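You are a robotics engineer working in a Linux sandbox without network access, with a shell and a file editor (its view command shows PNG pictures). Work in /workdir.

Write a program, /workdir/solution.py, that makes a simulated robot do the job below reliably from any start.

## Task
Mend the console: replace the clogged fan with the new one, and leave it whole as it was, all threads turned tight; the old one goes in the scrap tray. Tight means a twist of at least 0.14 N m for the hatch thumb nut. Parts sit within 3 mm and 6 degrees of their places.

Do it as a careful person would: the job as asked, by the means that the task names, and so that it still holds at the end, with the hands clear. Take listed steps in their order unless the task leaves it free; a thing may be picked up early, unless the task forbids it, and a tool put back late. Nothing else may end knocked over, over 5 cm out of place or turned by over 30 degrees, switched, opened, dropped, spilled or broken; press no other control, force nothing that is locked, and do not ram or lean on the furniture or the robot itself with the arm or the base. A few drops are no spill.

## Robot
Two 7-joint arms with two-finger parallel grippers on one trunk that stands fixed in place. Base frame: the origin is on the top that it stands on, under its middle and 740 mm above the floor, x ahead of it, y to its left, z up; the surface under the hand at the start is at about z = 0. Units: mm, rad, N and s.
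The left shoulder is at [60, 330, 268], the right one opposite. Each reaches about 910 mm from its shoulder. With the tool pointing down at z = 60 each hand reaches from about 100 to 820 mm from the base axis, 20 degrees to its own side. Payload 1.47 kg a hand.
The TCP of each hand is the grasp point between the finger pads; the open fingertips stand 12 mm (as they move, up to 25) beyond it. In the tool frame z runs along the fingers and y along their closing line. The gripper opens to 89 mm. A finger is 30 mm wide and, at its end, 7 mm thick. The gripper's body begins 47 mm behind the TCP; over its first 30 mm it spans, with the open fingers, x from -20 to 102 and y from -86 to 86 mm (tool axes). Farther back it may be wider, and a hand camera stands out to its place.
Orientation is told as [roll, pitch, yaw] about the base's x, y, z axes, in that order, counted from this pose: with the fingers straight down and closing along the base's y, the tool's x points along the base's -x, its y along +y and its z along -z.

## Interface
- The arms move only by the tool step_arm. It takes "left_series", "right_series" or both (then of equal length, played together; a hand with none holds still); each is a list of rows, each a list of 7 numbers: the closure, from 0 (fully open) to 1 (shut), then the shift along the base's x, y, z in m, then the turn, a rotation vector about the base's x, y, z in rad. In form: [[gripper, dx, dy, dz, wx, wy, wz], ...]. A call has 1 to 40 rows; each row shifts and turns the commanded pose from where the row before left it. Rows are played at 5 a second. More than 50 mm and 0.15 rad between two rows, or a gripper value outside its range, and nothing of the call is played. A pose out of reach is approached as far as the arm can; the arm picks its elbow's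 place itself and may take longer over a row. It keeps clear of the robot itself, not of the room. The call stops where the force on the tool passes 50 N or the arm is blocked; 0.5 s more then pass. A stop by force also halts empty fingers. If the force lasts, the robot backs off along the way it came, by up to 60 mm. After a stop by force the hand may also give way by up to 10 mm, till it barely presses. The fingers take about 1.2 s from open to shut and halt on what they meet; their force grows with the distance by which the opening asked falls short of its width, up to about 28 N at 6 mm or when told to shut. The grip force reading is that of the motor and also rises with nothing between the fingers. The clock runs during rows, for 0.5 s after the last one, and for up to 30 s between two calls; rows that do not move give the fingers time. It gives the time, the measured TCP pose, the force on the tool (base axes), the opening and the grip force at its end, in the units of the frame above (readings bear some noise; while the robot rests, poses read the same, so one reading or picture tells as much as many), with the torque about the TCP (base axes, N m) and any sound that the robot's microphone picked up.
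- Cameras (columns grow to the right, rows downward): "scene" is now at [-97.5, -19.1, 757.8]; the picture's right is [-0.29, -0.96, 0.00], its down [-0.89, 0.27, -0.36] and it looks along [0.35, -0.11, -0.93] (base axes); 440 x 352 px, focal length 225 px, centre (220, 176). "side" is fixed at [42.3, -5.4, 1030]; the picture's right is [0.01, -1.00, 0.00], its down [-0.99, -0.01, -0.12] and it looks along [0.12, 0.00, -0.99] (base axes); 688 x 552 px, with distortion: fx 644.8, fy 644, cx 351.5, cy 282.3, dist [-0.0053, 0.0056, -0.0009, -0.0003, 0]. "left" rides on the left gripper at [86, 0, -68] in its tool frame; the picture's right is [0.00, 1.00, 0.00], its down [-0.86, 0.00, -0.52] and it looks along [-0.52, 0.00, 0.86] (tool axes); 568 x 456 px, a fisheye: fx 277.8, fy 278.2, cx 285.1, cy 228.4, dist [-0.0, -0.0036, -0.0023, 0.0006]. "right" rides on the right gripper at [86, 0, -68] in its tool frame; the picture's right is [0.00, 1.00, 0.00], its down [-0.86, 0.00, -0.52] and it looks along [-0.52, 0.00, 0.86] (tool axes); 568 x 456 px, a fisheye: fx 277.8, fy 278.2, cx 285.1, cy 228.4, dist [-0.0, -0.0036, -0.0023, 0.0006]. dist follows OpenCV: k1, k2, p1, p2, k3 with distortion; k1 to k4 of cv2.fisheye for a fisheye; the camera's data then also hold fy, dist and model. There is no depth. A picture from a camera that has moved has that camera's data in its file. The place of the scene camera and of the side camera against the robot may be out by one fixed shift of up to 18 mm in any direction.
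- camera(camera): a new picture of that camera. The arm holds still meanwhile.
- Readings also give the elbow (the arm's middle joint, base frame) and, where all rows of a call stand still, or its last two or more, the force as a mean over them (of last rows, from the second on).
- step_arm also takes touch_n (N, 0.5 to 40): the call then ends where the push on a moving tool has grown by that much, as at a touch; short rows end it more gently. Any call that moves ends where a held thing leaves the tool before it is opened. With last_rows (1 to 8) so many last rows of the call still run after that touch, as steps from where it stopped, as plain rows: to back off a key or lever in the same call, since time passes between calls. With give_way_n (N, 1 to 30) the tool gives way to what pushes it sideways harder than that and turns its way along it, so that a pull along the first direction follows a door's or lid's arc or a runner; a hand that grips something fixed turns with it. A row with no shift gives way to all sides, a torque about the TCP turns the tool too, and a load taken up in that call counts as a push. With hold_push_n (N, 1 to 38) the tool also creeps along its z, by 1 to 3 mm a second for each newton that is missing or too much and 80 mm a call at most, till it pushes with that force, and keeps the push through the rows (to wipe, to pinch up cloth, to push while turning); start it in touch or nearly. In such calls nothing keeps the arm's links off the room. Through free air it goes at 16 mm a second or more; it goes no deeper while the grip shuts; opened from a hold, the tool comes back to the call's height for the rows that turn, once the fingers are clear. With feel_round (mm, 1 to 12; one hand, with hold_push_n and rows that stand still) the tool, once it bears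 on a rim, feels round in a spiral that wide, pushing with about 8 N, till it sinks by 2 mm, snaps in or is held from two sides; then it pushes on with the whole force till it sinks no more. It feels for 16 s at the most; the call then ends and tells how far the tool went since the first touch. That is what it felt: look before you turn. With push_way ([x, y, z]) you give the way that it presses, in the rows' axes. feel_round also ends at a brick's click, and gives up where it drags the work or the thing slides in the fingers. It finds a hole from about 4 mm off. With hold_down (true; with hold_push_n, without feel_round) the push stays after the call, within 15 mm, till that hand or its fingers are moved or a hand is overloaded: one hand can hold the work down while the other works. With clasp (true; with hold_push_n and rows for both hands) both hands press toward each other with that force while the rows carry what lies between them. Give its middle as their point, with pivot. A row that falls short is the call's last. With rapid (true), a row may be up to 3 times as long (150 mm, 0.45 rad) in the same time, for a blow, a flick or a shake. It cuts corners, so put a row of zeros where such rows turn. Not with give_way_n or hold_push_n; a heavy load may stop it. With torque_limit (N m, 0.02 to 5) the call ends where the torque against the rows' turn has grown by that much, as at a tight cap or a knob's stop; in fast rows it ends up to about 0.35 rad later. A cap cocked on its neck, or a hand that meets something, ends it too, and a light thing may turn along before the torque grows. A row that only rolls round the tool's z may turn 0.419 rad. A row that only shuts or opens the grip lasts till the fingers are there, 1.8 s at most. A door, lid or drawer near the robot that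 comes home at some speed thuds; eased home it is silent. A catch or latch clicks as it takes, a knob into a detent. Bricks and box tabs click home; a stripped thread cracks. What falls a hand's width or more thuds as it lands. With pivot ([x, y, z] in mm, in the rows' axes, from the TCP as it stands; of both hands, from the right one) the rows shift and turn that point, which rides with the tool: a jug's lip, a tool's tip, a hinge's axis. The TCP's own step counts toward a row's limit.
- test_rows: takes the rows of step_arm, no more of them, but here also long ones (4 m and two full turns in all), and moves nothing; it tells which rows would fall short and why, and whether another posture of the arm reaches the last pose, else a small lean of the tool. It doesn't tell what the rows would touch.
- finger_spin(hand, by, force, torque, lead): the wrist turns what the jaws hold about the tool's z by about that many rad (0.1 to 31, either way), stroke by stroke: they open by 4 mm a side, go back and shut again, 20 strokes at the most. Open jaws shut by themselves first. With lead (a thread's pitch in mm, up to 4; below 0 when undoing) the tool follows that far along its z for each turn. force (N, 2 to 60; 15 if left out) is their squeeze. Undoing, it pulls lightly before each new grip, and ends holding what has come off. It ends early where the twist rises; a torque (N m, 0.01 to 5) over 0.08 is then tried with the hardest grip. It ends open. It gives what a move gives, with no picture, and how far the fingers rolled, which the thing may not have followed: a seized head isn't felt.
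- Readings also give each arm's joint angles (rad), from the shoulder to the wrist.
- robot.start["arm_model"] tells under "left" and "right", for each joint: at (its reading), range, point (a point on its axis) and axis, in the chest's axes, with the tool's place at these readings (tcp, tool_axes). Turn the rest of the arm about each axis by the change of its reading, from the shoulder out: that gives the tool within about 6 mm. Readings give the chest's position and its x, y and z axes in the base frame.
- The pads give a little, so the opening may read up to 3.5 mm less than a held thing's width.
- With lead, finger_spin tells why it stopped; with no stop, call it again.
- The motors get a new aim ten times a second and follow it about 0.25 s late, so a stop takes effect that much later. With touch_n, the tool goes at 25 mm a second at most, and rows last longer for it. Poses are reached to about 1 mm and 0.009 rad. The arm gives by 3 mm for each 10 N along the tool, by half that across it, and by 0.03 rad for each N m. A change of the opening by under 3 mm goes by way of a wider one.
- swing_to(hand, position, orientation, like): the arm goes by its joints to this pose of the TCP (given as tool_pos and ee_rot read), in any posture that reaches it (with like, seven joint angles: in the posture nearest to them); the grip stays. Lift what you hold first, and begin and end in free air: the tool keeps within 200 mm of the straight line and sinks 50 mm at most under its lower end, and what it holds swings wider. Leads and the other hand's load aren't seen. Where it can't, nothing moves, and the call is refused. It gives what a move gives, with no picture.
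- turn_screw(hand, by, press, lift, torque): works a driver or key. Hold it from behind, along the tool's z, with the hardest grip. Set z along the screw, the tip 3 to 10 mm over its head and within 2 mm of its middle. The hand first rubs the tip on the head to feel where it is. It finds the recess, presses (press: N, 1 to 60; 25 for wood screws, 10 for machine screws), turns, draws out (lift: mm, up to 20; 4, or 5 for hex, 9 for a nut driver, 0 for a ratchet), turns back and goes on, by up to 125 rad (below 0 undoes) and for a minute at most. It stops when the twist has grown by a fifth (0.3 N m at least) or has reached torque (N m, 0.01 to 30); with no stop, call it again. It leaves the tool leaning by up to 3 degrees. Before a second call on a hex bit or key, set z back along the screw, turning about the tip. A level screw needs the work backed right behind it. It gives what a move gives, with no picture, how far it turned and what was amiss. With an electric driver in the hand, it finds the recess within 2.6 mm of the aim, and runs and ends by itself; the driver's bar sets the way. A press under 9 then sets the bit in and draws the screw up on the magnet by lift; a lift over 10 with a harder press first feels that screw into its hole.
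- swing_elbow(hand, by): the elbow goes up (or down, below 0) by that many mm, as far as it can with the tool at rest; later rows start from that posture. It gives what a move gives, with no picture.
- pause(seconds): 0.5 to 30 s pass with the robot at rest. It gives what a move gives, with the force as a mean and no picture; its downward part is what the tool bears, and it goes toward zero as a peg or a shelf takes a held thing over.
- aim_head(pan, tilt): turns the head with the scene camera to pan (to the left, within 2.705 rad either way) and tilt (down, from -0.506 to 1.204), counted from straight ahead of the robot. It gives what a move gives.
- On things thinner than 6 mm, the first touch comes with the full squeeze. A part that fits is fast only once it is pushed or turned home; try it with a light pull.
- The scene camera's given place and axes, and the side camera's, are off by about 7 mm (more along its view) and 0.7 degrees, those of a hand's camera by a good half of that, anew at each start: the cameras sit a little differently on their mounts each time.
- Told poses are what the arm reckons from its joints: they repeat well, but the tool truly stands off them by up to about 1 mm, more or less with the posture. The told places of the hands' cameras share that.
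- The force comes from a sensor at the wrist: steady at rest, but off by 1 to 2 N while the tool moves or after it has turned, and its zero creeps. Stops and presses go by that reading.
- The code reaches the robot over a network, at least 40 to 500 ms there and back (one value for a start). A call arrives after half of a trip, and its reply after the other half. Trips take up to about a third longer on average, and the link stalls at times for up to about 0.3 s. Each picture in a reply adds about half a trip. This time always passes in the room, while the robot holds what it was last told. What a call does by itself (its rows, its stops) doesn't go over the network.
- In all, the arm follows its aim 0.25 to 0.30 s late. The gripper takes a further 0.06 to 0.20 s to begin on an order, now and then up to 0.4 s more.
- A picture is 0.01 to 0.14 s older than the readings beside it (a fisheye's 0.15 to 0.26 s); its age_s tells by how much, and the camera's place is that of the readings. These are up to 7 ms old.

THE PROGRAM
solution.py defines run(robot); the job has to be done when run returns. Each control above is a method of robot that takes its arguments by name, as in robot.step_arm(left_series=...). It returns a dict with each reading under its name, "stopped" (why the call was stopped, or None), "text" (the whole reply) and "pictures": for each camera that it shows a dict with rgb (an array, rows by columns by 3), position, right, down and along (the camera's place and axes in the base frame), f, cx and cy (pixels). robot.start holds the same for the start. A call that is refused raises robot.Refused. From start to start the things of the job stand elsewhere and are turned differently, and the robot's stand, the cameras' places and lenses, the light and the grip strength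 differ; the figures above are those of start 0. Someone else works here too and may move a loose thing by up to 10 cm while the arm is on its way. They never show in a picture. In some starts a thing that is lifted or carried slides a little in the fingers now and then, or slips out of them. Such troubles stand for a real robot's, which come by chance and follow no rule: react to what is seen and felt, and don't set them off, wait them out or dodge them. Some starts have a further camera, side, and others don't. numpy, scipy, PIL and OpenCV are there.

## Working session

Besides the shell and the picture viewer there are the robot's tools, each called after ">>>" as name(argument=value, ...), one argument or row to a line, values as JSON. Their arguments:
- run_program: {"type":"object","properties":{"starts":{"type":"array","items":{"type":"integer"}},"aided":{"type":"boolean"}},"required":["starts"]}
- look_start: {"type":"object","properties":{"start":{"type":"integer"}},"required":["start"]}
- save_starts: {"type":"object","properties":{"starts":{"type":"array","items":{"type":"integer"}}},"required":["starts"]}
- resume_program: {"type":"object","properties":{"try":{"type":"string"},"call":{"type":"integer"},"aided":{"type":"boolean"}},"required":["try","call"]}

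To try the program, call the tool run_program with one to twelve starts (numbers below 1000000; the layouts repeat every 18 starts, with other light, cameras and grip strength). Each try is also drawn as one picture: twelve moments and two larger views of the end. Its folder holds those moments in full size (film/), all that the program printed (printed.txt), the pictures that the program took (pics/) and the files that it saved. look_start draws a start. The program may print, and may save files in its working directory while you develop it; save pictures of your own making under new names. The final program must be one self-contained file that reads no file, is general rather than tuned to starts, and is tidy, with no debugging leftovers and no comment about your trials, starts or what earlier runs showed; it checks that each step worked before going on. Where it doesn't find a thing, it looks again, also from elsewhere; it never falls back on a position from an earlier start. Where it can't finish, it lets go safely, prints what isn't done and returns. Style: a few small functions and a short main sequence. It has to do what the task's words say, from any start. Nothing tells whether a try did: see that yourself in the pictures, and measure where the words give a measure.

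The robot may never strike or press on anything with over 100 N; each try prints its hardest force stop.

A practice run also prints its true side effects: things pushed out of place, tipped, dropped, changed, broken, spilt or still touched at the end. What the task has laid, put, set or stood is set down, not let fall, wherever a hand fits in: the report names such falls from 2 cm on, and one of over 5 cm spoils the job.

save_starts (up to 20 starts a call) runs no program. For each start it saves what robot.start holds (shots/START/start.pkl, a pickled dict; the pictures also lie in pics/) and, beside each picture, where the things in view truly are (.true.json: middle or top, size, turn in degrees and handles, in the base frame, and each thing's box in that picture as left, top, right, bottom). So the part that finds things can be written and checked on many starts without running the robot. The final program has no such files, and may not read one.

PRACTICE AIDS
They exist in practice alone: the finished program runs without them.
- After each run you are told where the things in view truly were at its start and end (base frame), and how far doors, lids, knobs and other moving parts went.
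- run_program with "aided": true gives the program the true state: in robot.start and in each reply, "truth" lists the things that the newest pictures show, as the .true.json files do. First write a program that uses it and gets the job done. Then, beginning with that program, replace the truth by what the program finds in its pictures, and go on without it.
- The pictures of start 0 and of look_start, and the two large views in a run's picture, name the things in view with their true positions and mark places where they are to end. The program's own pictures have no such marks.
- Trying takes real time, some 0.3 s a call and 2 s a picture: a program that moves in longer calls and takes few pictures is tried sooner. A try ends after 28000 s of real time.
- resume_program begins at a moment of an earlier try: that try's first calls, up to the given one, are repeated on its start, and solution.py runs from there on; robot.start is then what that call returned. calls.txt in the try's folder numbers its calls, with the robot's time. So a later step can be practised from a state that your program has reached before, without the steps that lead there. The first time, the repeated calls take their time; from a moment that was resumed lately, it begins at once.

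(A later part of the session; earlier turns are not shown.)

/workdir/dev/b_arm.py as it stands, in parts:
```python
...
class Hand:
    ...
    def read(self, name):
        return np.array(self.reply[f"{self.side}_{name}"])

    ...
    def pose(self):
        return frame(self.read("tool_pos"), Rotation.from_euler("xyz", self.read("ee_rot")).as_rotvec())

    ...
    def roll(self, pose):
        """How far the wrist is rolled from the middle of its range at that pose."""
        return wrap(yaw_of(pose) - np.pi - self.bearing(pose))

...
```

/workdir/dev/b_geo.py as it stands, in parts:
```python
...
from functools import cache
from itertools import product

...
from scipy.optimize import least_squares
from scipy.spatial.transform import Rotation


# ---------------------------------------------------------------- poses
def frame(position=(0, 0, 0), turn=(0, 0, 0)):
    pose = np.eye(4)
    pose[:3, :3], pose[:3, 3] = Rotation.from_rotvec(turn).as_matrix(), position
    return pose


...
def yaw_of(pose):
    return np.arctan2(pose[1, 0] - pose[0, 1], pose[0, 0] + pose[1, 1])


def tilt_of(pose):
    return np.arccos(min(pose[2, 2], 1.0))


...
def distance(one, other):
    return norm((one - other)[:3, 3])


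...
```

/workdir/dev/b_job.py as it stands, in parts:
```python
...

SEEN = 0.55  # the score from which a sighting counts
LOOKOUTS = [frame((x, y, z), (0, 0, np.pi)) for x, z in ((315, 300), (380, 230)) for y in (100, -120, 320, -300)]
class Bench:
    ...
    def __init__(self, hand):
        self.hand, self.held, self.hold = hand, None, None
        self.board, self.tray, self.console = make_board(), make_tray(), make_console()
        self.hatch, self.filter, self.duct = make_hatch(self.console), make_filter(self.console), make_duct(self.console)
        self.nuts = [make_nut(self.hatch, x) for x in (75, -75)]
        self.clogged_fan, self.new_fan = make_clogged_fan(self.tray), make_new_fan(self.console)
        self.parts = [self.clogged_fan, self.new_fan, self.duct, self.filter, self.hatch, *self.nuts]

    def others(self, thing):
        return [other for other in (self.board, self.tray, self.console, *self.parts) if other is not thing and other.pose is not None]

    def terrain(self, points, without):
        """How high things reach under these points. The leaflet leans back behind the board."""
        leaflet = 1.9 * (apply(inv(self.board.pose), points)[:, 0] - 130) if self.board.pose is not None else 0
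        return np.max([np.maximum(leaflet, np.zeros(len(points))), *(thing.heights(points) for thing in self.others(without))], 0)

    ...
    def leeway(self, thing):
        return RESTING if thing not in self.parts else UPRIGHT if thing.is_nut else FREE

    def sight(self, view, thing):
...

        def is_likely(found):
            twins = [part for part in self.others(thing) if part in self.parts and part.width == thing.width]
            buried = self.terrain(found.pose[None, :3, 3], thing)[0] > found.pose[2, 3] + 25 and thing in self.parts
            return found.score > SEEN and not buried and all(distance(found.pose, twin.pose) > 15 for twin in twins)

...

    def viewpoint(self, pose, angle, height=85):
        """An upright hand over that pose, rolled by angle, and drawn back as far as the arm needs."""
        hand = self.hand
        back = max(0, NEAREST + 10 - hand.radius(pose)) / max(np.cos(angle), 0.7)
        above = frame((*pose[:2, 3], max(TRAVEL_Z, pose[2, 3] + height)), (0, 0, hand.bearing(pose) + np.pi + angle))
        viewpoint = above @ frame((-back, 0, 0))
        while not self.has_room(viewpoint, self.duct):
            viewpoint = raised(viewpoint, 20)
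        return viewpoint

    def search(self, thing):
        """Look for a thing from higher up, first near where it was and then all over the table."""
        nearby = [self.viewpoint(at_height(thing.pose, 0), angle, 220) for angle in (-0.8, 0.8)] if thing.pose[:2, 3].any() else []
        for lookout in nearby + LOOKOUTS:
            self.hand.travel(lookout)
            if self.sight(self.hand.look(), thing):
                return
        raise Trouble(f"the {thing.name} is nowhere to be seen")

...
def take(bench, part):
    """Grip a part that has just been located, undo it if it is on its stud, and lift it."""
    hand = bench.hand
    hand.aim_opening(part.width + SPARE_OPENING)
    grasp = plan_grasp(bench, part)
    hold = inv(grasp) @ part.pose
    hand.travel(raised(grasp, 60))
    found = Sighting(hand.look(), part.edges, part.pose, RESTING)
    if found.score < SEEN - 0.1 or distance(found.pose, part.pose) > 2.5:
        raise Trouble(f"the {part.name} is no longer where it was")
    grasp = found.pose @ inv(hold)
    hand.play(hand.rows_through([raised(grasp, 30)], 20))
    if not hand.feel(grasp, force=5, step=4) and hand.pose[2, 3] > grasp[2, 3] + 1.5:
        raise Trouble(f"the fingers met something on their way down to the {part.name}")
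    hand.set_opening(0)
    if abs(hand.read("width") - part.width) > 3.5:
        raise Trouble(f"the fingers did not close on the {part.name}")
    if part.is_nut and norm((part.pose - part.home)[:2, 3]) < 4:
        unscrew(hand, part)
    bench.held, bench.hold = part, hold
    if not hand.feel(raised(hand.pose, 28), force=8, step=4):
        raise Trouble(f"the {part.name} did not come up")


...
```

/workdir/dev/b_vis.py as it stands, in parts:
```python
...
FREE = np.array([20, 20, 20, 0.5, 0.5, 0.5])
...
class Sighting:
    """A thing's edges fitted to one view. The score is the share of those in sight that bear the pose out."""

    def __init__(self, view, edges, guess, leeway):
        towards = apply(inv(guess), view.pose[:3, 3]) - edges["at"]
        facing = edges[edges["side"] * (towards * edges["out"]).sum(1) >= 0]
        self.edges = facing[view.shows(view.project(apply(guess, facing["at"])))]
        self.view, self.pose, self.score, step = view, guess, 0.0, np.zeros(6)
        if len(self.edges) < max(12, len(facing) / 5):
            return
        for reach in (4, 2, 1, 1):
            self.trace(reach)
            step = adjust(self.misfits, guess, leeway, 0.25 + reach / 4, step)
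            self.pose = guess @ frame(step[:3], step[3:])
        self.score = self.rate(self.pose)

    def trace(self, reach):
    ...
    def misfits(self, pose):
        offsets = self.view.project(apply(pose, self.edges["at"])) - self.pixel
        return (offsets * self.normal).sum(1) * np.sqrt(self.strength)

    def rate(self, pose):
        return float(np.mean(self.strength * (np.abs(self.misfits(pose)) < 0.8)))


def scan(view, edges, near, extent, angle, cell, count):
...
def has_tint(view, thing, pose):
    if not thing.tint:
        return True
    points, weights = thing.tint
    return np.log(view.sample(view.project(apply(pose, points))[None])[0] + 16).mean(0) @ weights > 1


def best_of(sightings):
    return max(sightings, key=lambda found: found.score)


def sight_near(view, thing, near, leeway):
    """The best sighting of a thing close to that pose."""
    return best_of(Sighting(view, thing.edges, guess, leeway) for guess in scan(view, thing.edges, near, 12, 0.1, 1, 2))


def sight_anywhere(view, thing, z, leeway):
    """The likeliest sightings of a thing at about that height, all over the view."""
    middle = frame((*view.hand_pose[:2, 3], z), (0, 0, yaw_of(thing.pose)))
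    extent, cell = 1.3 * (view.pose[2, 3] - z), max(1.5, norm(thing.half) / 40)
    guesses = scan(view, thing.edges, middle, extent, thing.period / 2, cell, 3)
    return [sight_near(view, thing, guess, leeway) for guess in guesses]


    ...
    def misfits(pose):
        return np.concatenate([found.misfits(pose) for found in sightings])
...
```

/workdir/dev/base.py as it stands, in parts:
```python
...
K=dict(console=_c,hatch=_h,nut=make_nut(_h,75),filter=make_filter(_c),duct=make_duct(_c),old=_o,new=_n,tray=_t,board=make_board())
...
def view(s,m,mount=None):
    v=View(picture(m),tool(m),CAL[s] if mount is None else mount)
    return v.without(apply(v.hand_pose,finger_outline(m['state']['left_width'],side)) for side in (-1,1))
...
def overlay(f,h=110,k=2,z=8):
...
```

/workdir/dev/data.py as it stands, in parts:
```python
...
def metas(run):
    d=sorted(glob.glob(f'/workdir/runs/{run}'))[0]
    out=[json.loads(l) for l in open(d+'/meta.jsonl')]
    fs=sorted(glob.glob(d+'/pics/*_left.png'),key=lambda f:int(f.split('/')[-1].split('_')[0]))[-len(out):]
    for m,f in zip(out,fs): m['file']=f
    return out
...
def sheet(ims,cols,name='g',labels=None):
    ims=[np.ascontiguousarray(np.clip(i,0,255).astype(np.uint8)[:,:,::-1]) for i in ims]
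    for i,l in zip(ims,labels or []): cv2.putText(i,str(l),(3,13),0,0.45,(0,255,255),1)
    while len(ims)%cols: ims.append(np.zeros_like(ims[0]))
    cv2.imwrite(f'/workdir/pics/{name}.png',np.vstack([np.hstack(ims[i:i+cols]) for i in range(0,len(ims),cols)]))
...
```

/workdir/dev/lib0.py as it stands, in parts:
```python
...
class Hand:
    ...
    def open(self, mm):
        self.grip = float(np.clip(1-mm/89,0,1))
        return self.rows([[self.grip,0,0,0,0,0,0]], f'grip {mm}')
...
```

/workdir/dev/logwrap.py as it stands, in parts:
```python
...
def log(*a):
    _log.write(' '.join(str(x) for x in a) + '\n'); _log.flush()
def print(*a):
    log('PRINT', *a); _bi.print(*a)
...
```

View /workdir/pics/g.png

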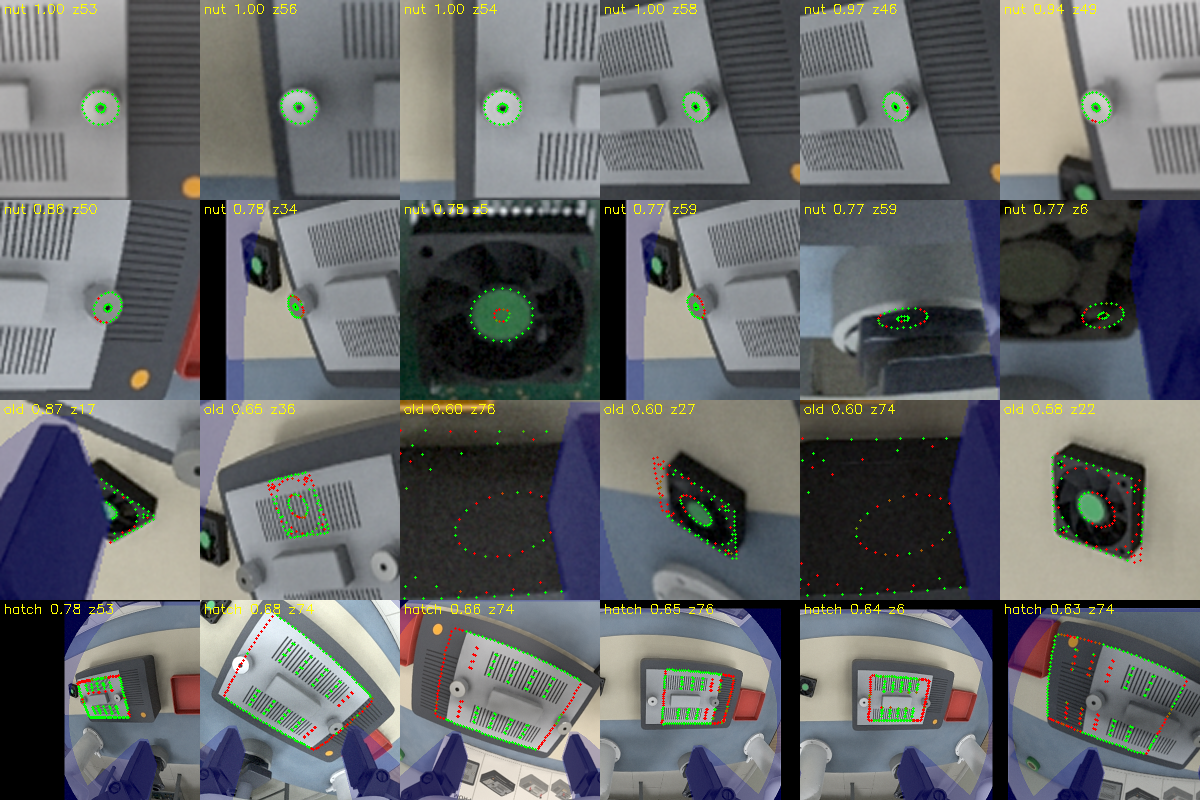

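```bash
cd /workdir/dev; python3 - <<'E'
s=open('b_vis.py').read()
s=s.replace('''        self.score = self.rate(self.pose)
''','''        borne_out = self.strength * (np.abs(self.misfits(self.pose)) < 0.8)
        kinds = np.unique(self.edges["colour"], axis=0)
        self.score = gmean([(borne_out[alike].sum() + 1) / (alike.sum() + 1.5) for alike in (self.edges["colour"] == kinds[:, None]).all(-1)])
''')
s=s.replace('''
    def rate(self, pose):
        return float(np.mean(self.strength * (np.abs(self.misfits(pose)) < 0.8)))
''','')
s=s.replace("The score is the share of those in sight that bear the pose out.","The score, from 0 to 1, tells how well each kind of edge bears the pose out.")
open('b_vis.py','w').write(s)
s=open('b_geo.py').read()
s=s.replace("import Rotation\n","import Rotation\nfrom scipy.stats import gmean\n").replace("from itertools import product","from itertools import cycle, islice, product")
open('b_geo.py','w').write(s)
s=open('b_job.py').read()
a=s.index('        def is_likely'); b=s.index('    def viewpoint')
s=s[:a]+'''        near = sight_near(view, thing, thing.pose, self.leeway(thing))
        likely = [near] if near.score > FAINT and self.is_possible(near, thing) else []
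        if not likely or near.score < CLEAR:
            heights = (5, 30, 55, 76) if thing in self.parts else (thing.pose[2, 3],)
            anywhere = [found for z in heights for found in sight_anywhere(view, thing, z, self.leeway(thing))]
            likely += [found for found in anywhere if found.score > CLEAR and self.is_possible(found, thing)]
        if not likely:
            return None
        thing.pose = best_of(likely).pose
        return best_of(likely)

    def is_possible(self, found, thing):
        """A sighting is none if the colour is wrong, if it lies inside something, or if it is of a like part."""
        if thing not in self.parts:
            return True
        twins = [part for part in self.others(thing) if part.width == thing.width]
        buried = self.terrain(found.pose[None, :3, 3], thing)[0] > found.pose[2, 3] + 20
        return has_tint(found.view, thing, found.pose) and not buried and all(distance(found.pose, twin.pose) > 15 for twin in twins)

'''+s[b:]
s=s.replace("SEEN = 0.55  # the score from which a sighting counts","FAINT, CLEAR = 0.5, 0.65  # the scores from which a sighting counts: where it is expected, and elsewhere")
s=s.replace("found.score < SEEN - 0.1","found.score < FAINT")
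s=s.replace("        self.hand, self.held, self.hold = hand, None, None\n","        self.hand, self.held, self.hold, self.lookouts = hand, None, None, cycle(LOOKOUTS)\n")
s=s.replace("        for lookout in nearby + LOOKOUTS:","        for lookout in chain(nearby, islice(self.lookouts, len(LOOKOUTS))):")
open('b_job.py','w').write(s)
s=open('b_geo.py').read(); open('b_geo.py','w').write(s.replace("import cycle,","import chain, cycle,"))
E
python3 t18.py
cat > t20.py <<'E'
from base import *
ims=[];L=[]
for m in metas('017_start7'):
    c=[t for t in m['truth'] if t['name']=='clogged fan' and t['tilt']>3]
    if c and m['tag'] in('high old fan','seated fan','lifted old fan','over seat fan'):
        v=view(7,m); th=K['old']; th.pose=frame(); f=best_of(f for z in (5,30,55,76) for f in sight_anywhere(v,th,z,FREE))
        print(m['tag'],c[0],f.pose[:3,3],np.degrees(tilt_of(f.pose)),f.score); ims.append(overlay(f,70,2)); L.append(m['tag'])
sheet(ims,4,labels=L)
E
python3 t20.py
cat >> logwrap.py <<'E'
def _wrap(cls, name, show):
    f = getattr(cls, name) if isinstance(cls, type) else cls[name]
    def g(*a, **k):
        t = _time.process_time(); r = f(*a, **k); log('   >', name, show(a, r), '%.1fs' % (_time.process_time() - t)); return r
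    if isinstance(cls, type): setattr(cls, name, g)
    else: cls[name] = g
def _p(p): return 'None' if p is None else '[%.1f %.1f %.1f] yaw %.1f tilt %.1f' % (*p[:3, 3], np.degrees(yaw_of(p)), np.degrees(tilt_of(p)))
if 'Bench' in globals():
    _wrap(Bench, 'sight', lambda a, r: f'{a[2].name} ' + (f'{r.score:.2f} {_p(r.pose)}' if r else 'NOT SEEN'))
    _wrap(Bench, 'locate', lambda a, r: f'{a[1].name} {_p(a[1].pose)}')
    _wrap(globals(), 'merge', lambda a, r: _p(r))
    _wrap(globals(), 'calibrate', lambda a, r: '%s res %.2f' % (_p(inv(a[2]) @ r[0]), r[1]))
    _wrap(globals(), 'plan_grasp', lambda a, r: f'{_p(r)} roll {a[0].hand.roll(r):.2f}')
    _wrap(globals(), 'parking_place', lambda a, r: _p(r))
    _wrap(globals(), 'measure_hold', lambda a, r: _p(a[0].hold))
    _wrap(globals(), 'line_up', lambda a, r: _p(r))
    _wrap(globals(), 'is_home', lambda a, r: f'{a[1].name} {r} {_p(inv(a[1].home) @ a[1].pose)}')
    _persist = persist
    def persist(bench, step, *things):
        log('=== STEP', step.__name__, *[t.name for t in things]); bench.hand.robot.tag = ' '.join([step.__name__] + [t.name for t in things]); return _persist(bench, step, *things)
E
cat > build.sh <<'E'
#!/bin/bash
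cd /workdir/dev; cat b_geo.py b_mod.py b_vis.py b_arm.py b_job.py "$@" > /workdir/solution.py; python3 -m pyflakes /workdir/solution.py 2>/dev/null; python3 -c "import ast;ast.parse(open('/workdir/solution.py').read())"; wc -l /workdir/solution.py
E
chmod +x build.sh; ./build.sh logwrap.py
```

```text
nut hover nut 38 score [0.6  0.64 0.83] tint 0.0 maxerr [2.55 2.74 4.54 0.  ] mean dz 1.22
nut put nut 18 score [0.69 0.75 0.86] tint 0.0 maxerr [0.8  2.58 3.39 0.  ] mean dz 1.13
nut seated nut 16 score [0.72 0.77 0.93] tint 0.0 maxerr [2.03 2.36 4.08 0.  ] mean dz 0.60
hatch hover hatch 18 score [0.63 0.67 0.99] tint 0.0 maxerr [1.12 1.07 1.39 0.01] mean dz -0.43
hatch put hatch 9 score [0.68 0.71 0.82] tint 0.0 maxerr [0.82 1.03 0.93 0.01] mean dz -0.65
filter hover filter 18 score [0.99 0.99 0.99] tint 1.57 maxerr [1.26 0.99 1.06 0.03] mean dz -0.49
duct hover duct 18 score [0.62 0.64 0.94] tint 2.4 maxerr [1.49 2.4  5.01 0.05] mean dz -0.89
new hover new 4 score [0.99 0.99 0.99] tint 2.04 maxerr [0.78 0.29 0.59 0.01] mean dz -0.16
new seated fan 4 score [0.7  0.75 0.79] tint 2.08 maxerr [0.85 0.65 0.52 0.05] mean dz -0.14
old hover old 9 score [0.87 0.87 0.88] tint 0.0 maxerr [0.7  0.42 0.34 0.01] mean dz -0.07
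old put old 4 score [0.93 0.93 0.94] tint 0.0 maxerr [0.49 0.62 0.53 0.01] mean dz 0.03
1 0.94 2.08 [ 0.26  0.71 -8.82]; 2 0.95 2.12 [ -2.45  -0.45 -11.69]; 3 0.94 2.00 [ -3.7   -0.34 -12.77]; 4 0.96 2.07 [ -2.82  -0.09 -11.24]; 5 0.90 2.19 [-1.04  0.83 -8.98]; over seat fan {'name': 'clogged fan', 'centre': [281.0, -38.0, 40.0], 'size': [50.0, 50.0, 15.0], 'yaw': -78.0, 'tilt': 17, 'foot_top_z': [24.0, 55.0]} [296.6  -92.2   -3.97] 1.3798099881952863 0.5693525708570876
seated fan {'name': 'clogged fan', 'centre': [277.0, -42.0, 38.0], 'size': [50.0, 50.0, 15.0], 'yaw': -90.0, 'tilt': 17, 'foot_top_z': [24.0, 53.0]} [226.16 209.58  28.64] 5.007577782041177 0.5860852608112449
904 /workdir/solution.pyTraceback (most recent call last):
  File "/workdir/dev/t18.py", line 13, in <module>
    f=best_of(f for f in sight_anywhere(v,th,5,FREE) if has_tint(v,th,f.pose)); print(s,'%.2f %.2f'%(f.score,tintv(v,th,f.pose)),f.pose[:3,3]-t['centre'],end='; ')
  File "<string>", line 136, in best_of
ValueError: max() iterable argument is empty
```

View /workdir/pics/g.png

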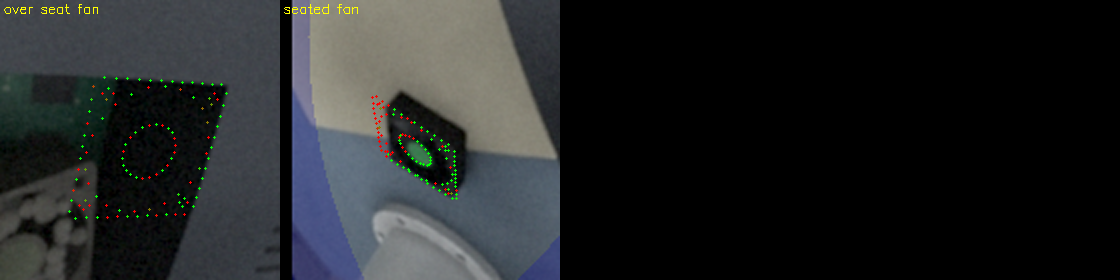

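```bash
cd /workdir && ls dev runs | head -80 && wc -l dev/b_*.py dev/logwrap.py && cat dev/build.sh dev/short.sh && cat dev/b_geo.py dev/b_mod.py
```

```text
dev:
a_arm.py
a_exp1.py
a_exp2.py
a_exp3.py
a_exp4.py
a_help.py
a_job1.py
a_job2.py
b_arm.py
b_geo.py
b_job.py
b_mod.py
b_mod_old.py
b_vis.py
b_vis_old.py
base.py
build.sh
cal.pkl
data.py
e1.py
e2.py
e3.py
e4.py
e5.py
e6.py
e7.py
e8.py
fix0.npy
grid.py
lib0.py
logwrap.py
mk.sh
model.json
model.py
short.sh
t1.py
t10.py
t11.py
t12.py
t13.py
t14.py
t15.py
t16.py
t17.py
t18.py
t19.py
t2.py
t20.py
t3.py
t4.py
t5.py
t6.py
t7.py
t8.py
t9.py
vis0.py

runs:
002_start0
003_start0
004_start0
005_start0
006_start0
007_start0
008_start0
009_start0
010_start0
011_start0
011_start1
011_start2
012_start0
012_start9
013_start0
014_start0
015_start0
016_start0
017_start1
017_start10
017_start11
  106 dev/b_arm.py
   74 dev/b_geo.py
  341 dev/b_job.py
  147 dev/b_mod.py
   78 dev/b_mod_old.py
  172 dev/b_vis.py
  131 dev/b_vis_old.py
   64 dev/logwrap.py
 1113 total
#!/bin/bash
cd /workdir/dev; cat b_geo.py b_mod.py b_vis.py b_arm.py b_job.py "$@" > /workdir/solution.py; python3 -m pyflakes /workdir/solution.py 2>/dev/null; python3 -c "import ast;ast.parse(open('/workdir/solution.py').read())"; wc -l /workdir/solution.py
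#!/bin/bash
sed -E 's/the force on the tool changed by as much as was asked; the commanded pose now lies on the row.s line, as far along as the tool got/touch/; s/ q237=[^ ]* e=[^ ]*//; s/ t=[0-9.]*//; s/; the commanded pose.*//; s/ \(left hand\)//' "$@" | cut -c1-260
"""Mend the console: swap its clogged fan for the new one and close it up again.

The left hand does the work, guided by its own camera. Lengths are in mm and poses are
4 x 4 matrices in the base frame. A thing's origin is the middle of its underside.
"""
from copy import copy
from dataclasses import dataclass
from functools import cache
from itertools import chain, cycle, islice, product

import cv2
import numpy as np
from numpy.linalg import inv, norm
from scipy.optimize import least_squares
from scipy.spatial.transform import Rotation
from scipy.stats import gmean


# ---------------------------------------------------------------- poses

def frame(position=(0, 0, 0), turn=(0, 0, 0)):
    pose = np.eye(4)
    pose[:3, :3], pose[:3, 3] = Rotation.from_rotvec(turn).as_matrix(), position
    return pose


def spin(angle):
    return frame(turn=(0, 0, angle))


def raised(pose, height):
    return frame((0, 0, height)) @ pose


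def at_height(pose, z):
    return raised(pose, z - pose[2, 3])


def turn_of(pose):
    return Rotation.from_matrix(pose[:3, :3]).as_rotvec()


def yaw_of(pose):
    return np.arctan2(pose[1, 0] - pose[0, 1], pose[0, 0] + pose[1, 1])


def tilt_of(pose):
    return np.arccos(min(pose[2, 2], 1.0))


def level(pose):
    return frame(pose[:3, 3], (0, 0, yaw_of(pose)))


def distance(one, other):
    return norm((one - other)[:3, 3])


def apply(pose, points):
    return np.asarray(points) @ pose[:3, :3].T + pose[:3, 3]


def wrap(angle, period=2 * np.pi):
    return (angle + period / 2) % period - period / 2


def grid(xs, ys, zs):
    return np.stack(np.meshgrid(xs, ys, zs, indexing="ij"), -1).reshape(-1, 3).astype(float)


def patch(half):
    """Points all over a rectangle round the origin."""
    return grid(*(np.linspace(-h, h, int(h / 4) + 2) for h in half), [0])

# ---------------------------------------------------------------- the things

EDGE = np.dtype([("at", float, 3), ("along", float, 3), ("out", float, 3), ("colour", float, 3), ("side", float)])
# The step in log colour that is expected from an outline's inside to its outside.
ANY, DARK, LIGHT = (0, 0, 0), (0.33, 0.33, 0.33), (-0.33, -0.33, -0.33)
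WARM, RED, BLUE = (-0.6, 0, 0.6), (-0.7, 0.7, 0), (1, 0, -0.3)
NEAR, FAR = 1, -1  # an edge that counts only while its side faces the camera, or faces away
QUARTER, ROUND = np.pi / 2, np.pi / 6


@dataclass(eq=False)
class Thing:
    name: str
    edges: np.ndarray
    blocks: list             # its shape from above: (half sizes, centre, height), later ones in place of earlier ones
    period: float            # the turn after which it looks the same
    width: float = 0         # between the fingers, which close along its y
    grip_height: float = 0   # of the TCP over its underside
    support: "Thing" = None  # what it belongs on,
    seat: np.ndarray = None  # its place there,
    lead_in: float = 0       # and how far over that place it meets its pins or studs
    tint: tuple = None       # points on its top, and weights under which their log colour is over 1
    pose: np.ndarray = None  # where it was last seen or put
    tight: bool = False

    @property
    def home(self):
        return self.support.pose @ self.seat

    @property
    def is_nut(self):
        return self.period == ROUND

    @property
    def half(self):
        return np.array(self.blocks[0][0])

    @property
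    def corners(self):
        boxes = [grid((x - a, x + a), (y - b, y + b), (0, height)) for (a, b), (x, y), height in self.blocks]
        return apply(self.pose, np.concatenate(boxes))

    def heights(self, points):
        """How high it reaches under these points."""
        local = apply(inv(level(self.pose)), points)[:, :2]
        heights = np.full(len(points), -np.inf)
        for half, centre, height in self.blocks:
            inside = (np.abs(local - centre) < half).all(1)
            heights[inside] = self.pose[2, 3] + height + local[inside] @ (inv(level(self.pose)) @ self.pose)[2, :2]
        return heights

    def turns(self):
        """The turns about its axis that leave it looking the same."""
        return [spin(angle) for angle in np.arange(0, 6.28, self.period)]


def outline(points, outwards, z, colour, side):
    return np.array([((x, y, z), (-b, a, 0), (a, b, 0), colour, side) for (x, y), (a, b) in zip(points, outwards)], EDGE)


def ring(radius, z, colour, centre=(0, 0), count=24, side=0):
    outwards = np.array([(np.cos(a), np.sin(a)) for a in np.arange(count) * 2 * np.pi / count])
    return outline(centre + radius * outwards, outwards, z, colour, side)


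def rectangle(half, z, colour, centre=(0, 0), step=4, corner=3, side=0):
    points, outwards = [], []
    for out in np.array([(1, 0), (-1, 0), (0, 1), (0, -1)]):
        span = np.abs(out[::-1]) @ half - corner
        for s in np.linspace(-span, span, int(2 * span / step) + 1) if span > 0 else ():
            points.append(centre + out * half + s * out[::-1])
            outwards.append(out)
    return outline(points, outwards, z, colour, side)


def silhouette(half, height, colour, **spacing):
    return np.r_[rectangle(half, height, colour, side=FAR, **spacing), rectangle(half, 0, colour, side=NEAR, **spacing)]


def corner_holes(z):
    return np.concatenate([ring(1.8, z, DARK, (x, y), 4) for x in (-20, 20) for y in (-20, 20)])


def block(half_x, half_y, height, x=0, y=0):
    return (half_x, half_y), (x, y), height


def make_board():
    return Thing("board", rectangle((120, 380), 6, WARM, step=12), [block(120, 380, 6)], np.pi)


def make_tray():
    return Thing("scrap tray", silhouette((53, 63), 28, RED, step=8, corner=10), [block(54, 64, 28), block(48, 58, 4)], np.pi)


def make_console():
    """Its origin lies under the middle of the fan well."""
    well, button = rectangle((57.6, 63.8), 68, DARK, step=6), ring(6.9, 67.5, WARM, (-60, -130))
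    vents = [rectangle((1, 25), 68, DARK, (x, -115), 14) for x in (-30, 0, 30, 60)]
    edges = np.concatenate([well, button, rectangle((84.8, 129.7), 68, ANY, (0, -30), 10, 18, FAR), *vents])
    studs = [block(5, 5, 82, 0, y) for y in (-75, 75)]
    pins = [block(4, 4, 54, x, -x) for x in (-20, 20)]
    return Thing("console", edges, [block(85, 130, 68, 0, -30), block(57.5, 64, 16), block(25, 25, 28),
                                    block(10, 10, 76, -60, -130), *studs, *pins], 2 * np.pi)


def make_hatch(console):
    slots = [rectangle((1, 16), 3, DARK, (x, y), 8) for x in range(-50, 51, 25) for y in (-38, 38)]
    return Thing("hatch", np.concatenate([rectangle((88, 65.8), 3, ANY, step=5, corner=4), *slots]),
                 [block(88, 66, 3), block(34, 14, 19)], np.pi, 28, 29.5, console, frame((0, 0, 68), (0, 0, QUARTER)), 14)


def make_nut(hatch, x):
    edges = np.r_[ring(2.6, 17, DARK, count=12), ring(10.6, 17, ANY)]
    return Thing("thumb nut", edges, [block(11, 11, 17)], ROUND, 22, 26.5, hatch, frame((x, 0, 3)), 11)


def make_filter(console):
    panes = [rectangle((9.8, 9.8), 12.4, BLUE, (x, y), 4, 2) for x in (-11, 11) for y in (-11, 11)]
    return Thing("dust filter", np.concatenate(panes), [block(25, 25, 12)], QUARTER, 50, 28.1, console, frame((0, 0, 55)), 5,
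                 tint=(grid((-11, 11), (-11, 11), [12]), (-6, 0, 6)))


def make_duct(console):
    edges = np.r_[silhouette((28.5, 28.5), 15.8, ANY), ring(22.3, 12, ANY), corner_holes(12)]
    return Thing("air duct", edges, [block(28.6, 28.6, 16), block(26, 26, 12)], QUARTER, 57.2, 23.6, console, frame((0, 0, 43)), 11,
                 tint=(grid((-23, 23), (-15, 15), [13]), (2, 0, -2)))


def make_clogged_fan(tray):
    edges = np.r_[rectangle((25.1, 25.1), 15, ANY), ring(23.3, 15, DARK), ring(10, 14.5, LIGHT), corner_holes(15)]
    return Thing("clogged fan", edges, [block(25, 25, 15)], QUARTER, 50, 24.6, tray, frame((0, 0, 4)), 50)


def make_new_fan(console):
    edges = np.r_[silhouette((24.9, 24.9), 14.9, DARK), ring(8.25, 14.5, LIGHT, count=32), corner_holes(15)]
    return Thing("new fan", edges, [block(25, 25, 15)], QUARTER, 50, 24.6, console, frame((0, 0, 28)), 26,
                 tint=(grid((-3, 3), (-3, 3), [14.5]), (-3, 3, 0)))


def finger_outline(opening, side):
    """Points on one finger and its linkage, in the hand's frame: z up, the camera toward -x."""
    tip = 30 - 55 * np.sqrt(1 - ((opening / 2 - 9) / 55) ** 2)
    section = [(0, tip), (7, tip), (12, tip + 8), (13, 30), (26, 42), (38, 52), (0, 52)]
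    return np.array([(x, side * (opening / 2 + y), z) for y, z in section for x in np.linspace(-16, 16, 7)])
```

```bash
cd /workdir && cat dev/b_vis.py
```

```text
# ---------------------------------------------------------------- seeing

# How far a fit may move a pose: along and about its x, y and z.
FREE = np.array([20, 20, 20, 0.5, 0.5, 0.5])
UPRIGHT = np.array([20, 20, 5, 0.002, 0.002, 0.5])
RESTING = np.array([20, 20, 0.05, 0.001, 0.001, 0.5])
GRIPPED = np.array([5, 0.3, 0.05, 0.005, 0.005, 0.01])


class View:
    """A picture of the hand's fisheye camera, and where it was taken from."""

    def __init__(self, picture, hand_pose, mount):
        self.hand_pose, self.pose, self.lens = hand_pose, hand_pose @ mount, picture
        self.rgb = np.asarray(picture["rgb"], np.float32)
        self.clear = np.zeros(self.rgb.shape[:2], np.uint8)
        cv2.circle(self.clear[8:-8, 8:-8], (int(picture["cx"]) - 8, int(picture["cy"]) - 8), int(picture["f"]), 1, -1)

    def project(self, points):
        x, y, z = np.moveaxis(apply(inv(self.pose), points), -1, 0)
        radius = np.hypot(x, y) + 1e-9
        angle = np.arctan2(radius, z)
        scale = angle * np.polyval([*self.lens["dist"][::-1], 1], angle ** 2) / radius
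        return np.stack([self.lens["f"] * scale * x + self.lens["cx"], self.lens["fy"] * scale * y + self.lens["cy"]], -1)

    def sample(self, pixels):
        return cv2.remap(self.rgb, pixels.astype(np.float32), None, cv2.INTER_CUBIC, borderMode=cv2.BORDER_REPLICATE).clip(0)

    def without(self, bodies):
        """This view less what lies behind these bodies, each given by its corners."""
        view = copy(self)
        view.clear = self.clear.copy()
        for corners in bodies:
            cv2.fillConvexPoly(view.clear, cv2.convexHull(self.project(corners).astype(np.int32)), 0)
        return view

    def shows(self, pixels):
        column, row = np.moveaxis(pixels.astype(int).clip(0, np.array(self.clear.shape[::-1]) - 1), -1, 0)
        return self.clear[row, column] > 0


def contrast(step, colour):
    """How strongly a step in log colour is of the expected kind; of any kind where colour is ANY."""
    return np.where(np.any(colour, -1), (step * colour).sum(-1), 0.4 * norm(step, axis=-1))


def adjust(misfits, pose, leeway, softness, start=np.zeros(6)):
    """The step from pose, within leeway, that makes misfits(pose) least, with little weight on stray edges."""
    def residuals(x):
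        errors = misfits(pose @ frame(x[:3], x[3:]))
        return np.r_[np.sign(errors) * np.sqrt(np.log1p((errors / softness) ** 2)), x / leeway]
    return start + least_squares(lambda x: residuals(start + x), np.zeros(6), x_scale=FREE / 20, max_nfev=12).x


class Sighting:
    """A thing's edges fitted to one view. The score, from 0 to 1, tells how well each kind of edge bears the pose out."""

    def __init__(self, view, edges, guess, leeway):
        towards = apply(inv(guess), view.pose[:3, 3]) - edges["at"]
        facing = edges[edges["side"] * (towards * edges["out"]).sum(1) >= 0]
        self.edges = facing[view.shows(view.project(apply(guess, facing["at"])))]
        self.view, self.pose, self.score, step = view, guess, 0.0, np.zeros(6)
        if len(self.edges) < max(12, len(facing) / 5):
            return
        for reach in (4, 2, 1, 1):
            self.trace(reach)
            step = adjust(self.misfits, guess, leeway, 0.25 + reach / 4, step)
            self.pose = guess @ frame(step[:3], step[3:])
        borne_out = self.strength * (np.abs(self.misfits(self.pose)) < 0.8)
        kinds = np.unique(self.edges["colour"], axis=0)
        self.score = gmean([(borne_out[alike].sum() + 1) / (alike.sum() + 1.5) for alike in (self.edges["colour"] == kinds[:, None]).all(-1)])

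    def trace(self, reach):
        """Seek each edge in the picture, within reach (px) of where the pose puts it."""
        edges, view = self.edges, self.view
        pixel, ahead, outside = (view.project(apply(self.pose, edges["at"] + 0.2 * way)) for way in (0, edges["along"], edges["out"]))
        along = (ahead - pixel) / norm(ahead - pixel, axis=1, keepdims=True)
        self.normal = along[:, ::-1] * (1, -1)
        self.normal *= np.sign(((outside - pixel) * self.normal).sum(1, keepdims=True))
        offsets = np.arange(-reach - 1.5, reach + 1.6, 0.5)
        rungs = pixel[:, None] + offsets[:, None] * self.normal[:, None]
        profile = np.mean([view.sample(rungs + shift * along[:, None]) for shift in (-1, 0, 1)], 0)
        outer, inner = profile[:, 4:] + profile[:, 3:-1], profile[:, 1:-3] + profile[:, :-4]
        level = (outer + inner).mean(1, keepdims=True) / 2 + 16
        gain = contrast((outer - inner) / level, edges["colour"][:, None])
        peaks = (gain[:, 1:-1] >= gain[:, :-2]) & (gain[:, 1:-1] > gain[:, 2:])
        rating = np.where(peaks, gain[:, 1:-1] / (1 + (offsets[3:-3] / (reach + 1)) ** 2), 0)
        best = rating.argmax(1)
        before, peak, after = (gain[np.arange(len(edges)), best + k] for k in range(3))
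        offset = offsets[3:-3][best] + 0.25 * (before - after) / np.minimum(before - 2 * peak + after, -1e-6)
        self.strength = np.clip(peak / 0.06 - 0.4, 0, 1) * (rating.max(1) > 0)
        self.pixel = pixel + np.where(self.strength > 0, offset, 0)[:, None] * self.normal

    def misfits(self, pose):
        offsets = self.view.project(apply(pose, self.edges["at"])) - self.pixel
        return (offsets * self.normal).sum(1) * np.sqrt(self.strength)


def scan(view, edges, near, extent, angle, cell, count):
    """The poses within extent and angle of near, in its own plane, where the top edges match best."""
    top = edges["at"][:, 2].max()
    edges = edges[edges["at"][:, 2] > top - 4.5]
    radius = norm(edges["at"][:, :2], axis=1).max()
    rim, span = int(radius / cell) + 1, 2 * int(extent / cell) + 1
    axis = (np.arange(span + 2 * rim) - span // 2 - rim) * cell
    pixels = view.project(apply(near, grid(axis, axis, [top]))).reshape(len(axis), -1, 2)
    image = cv2.GaussianBlur(np.log(view.sample(pixels) + 16), (0, 0), 0.9)
    dx, dy = np.gradient(image, axis=(0, 1)) * view.shows(pixels)[..., None]

    @cache
    def response(colour, sector):
        cos, sin = np.cos(sector * np.pi / 12), np.sin(sector * np.pi / 12)
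        across, along = (contrast(slope, np.array(colour)) for slope in (cos * dx + sin * dy, cos * dy - sin * dx))
        return ((across - np.abs(along) / 2) / (np.abs(across) + np.abs(along) + 0.03)).astype(np.float32)

    best, best_turn = np.full((span, span), -np.inf), np.zeros((span, span))
    for turn in np.linspace(-angle, angle, 2 * int(np.ceil(angle * radius / cell / 1.5)) + 1):
        cells = np.rint(apply(spin(turn), edges["at"])[:, :2] / cell).astype(int) + rim
        sectors = np.rint((np.arctan2(edges["out"][:, 1], edges["out"][:, 0]) + turn) * 12 / np.pi).astype(int) % 24
        total = np.zeros((span, span), np.float32)
        for (i, j), sector, colour in zip(cells.tolist(), sectors.tolist(), edges["colour"].tolist()):
            total += response(tuple(colour), sector)[i:i + span, j:j + span]
        best_turn[total > best], best = turn, np.maximum(total, best)
    peaks = sorted(np.argwhere(best == cv2.dilate(best, np.ones((7, 7)))).tolist(), key=lambda peak: -best[tuple(peak)])
    return [near @ frame((axis[i + rim], axis[j + rim], 0), (0, 0, best_turn[i, j])) for i, j in peaks[:count]]


def has_tint(view, thing, pose):
    if not thing.tint:
        return True
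    points, weights = thing.tint
    return np.log(view.sample(view.project(apply(pose, points))[None])[0] + 16).mean(0) @ weights > 1


def best_of(sightings):
    return max(sightings, key=lambda found: found.score)


def sight_near(view, thing, near, leeway):
    """The best sighting of a thing close to that pose."""
    return best_of(Sighting(view, thing.edges, guess, leeway) for guess in scan(view, thing.edges, near, 12, 0.1, 1, 2))


def sight_anywhere(view, thing, z, leeway):
    """The likeliest sightings of a thing at about that height, all over the view."""
    middle = frame((*view.hand_pose[:2, 3], z), (0, 0, yaw_of(thing.pose)))
    extent, cell = 1.3 * (view.pose[2, 3] - z), max(1.5, norm(thing.half) / 40)
    guesses = scan(view, thing.edges, middle, extent, thing.period / 2, cell, 3)
    return [sight_near(view, thing, guess, leeway) for guess in guesses]


def merge(sightings, leeway):
    """The pose that suits sightings from different sides, or None if they don't agree."""
    def misfits(pose):
        return np.concatenate([found.misfits(pose) for found in sightings])
    pose = sightings[-1].pose
    for softness in (8, 1):
        step = adjust(misfits, pose, leeway, softness)
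        pose = pose @ frame(step[:3], step[3:])
    return pose if all(np.median(np.abs(found.misfits(pose)[found.strength > 0])) < 0.9 for found in sightings) else None


def calibrate(sightings, pose, mount):
    """How the camera truly sits on the hand, from sightings of one level thing at a known height."""
    def misfits(x):
        for found in sightings:
            found.view.pose = found.view.hand_pose @ mount @ frame(x[:3], x[3:6])
        return np.concatenate([found.misfits(pose @ frame((x[6], x[7], 0), (0, 0, x[8]))) for found in sightings])
    x = least_squares(misfits, np.zeros(9), loss="soft_l1", x_scale="jac").x
    return mount @ frame(x[:3], x[3:6]), np.median(np.abs(misfits(x)))
```

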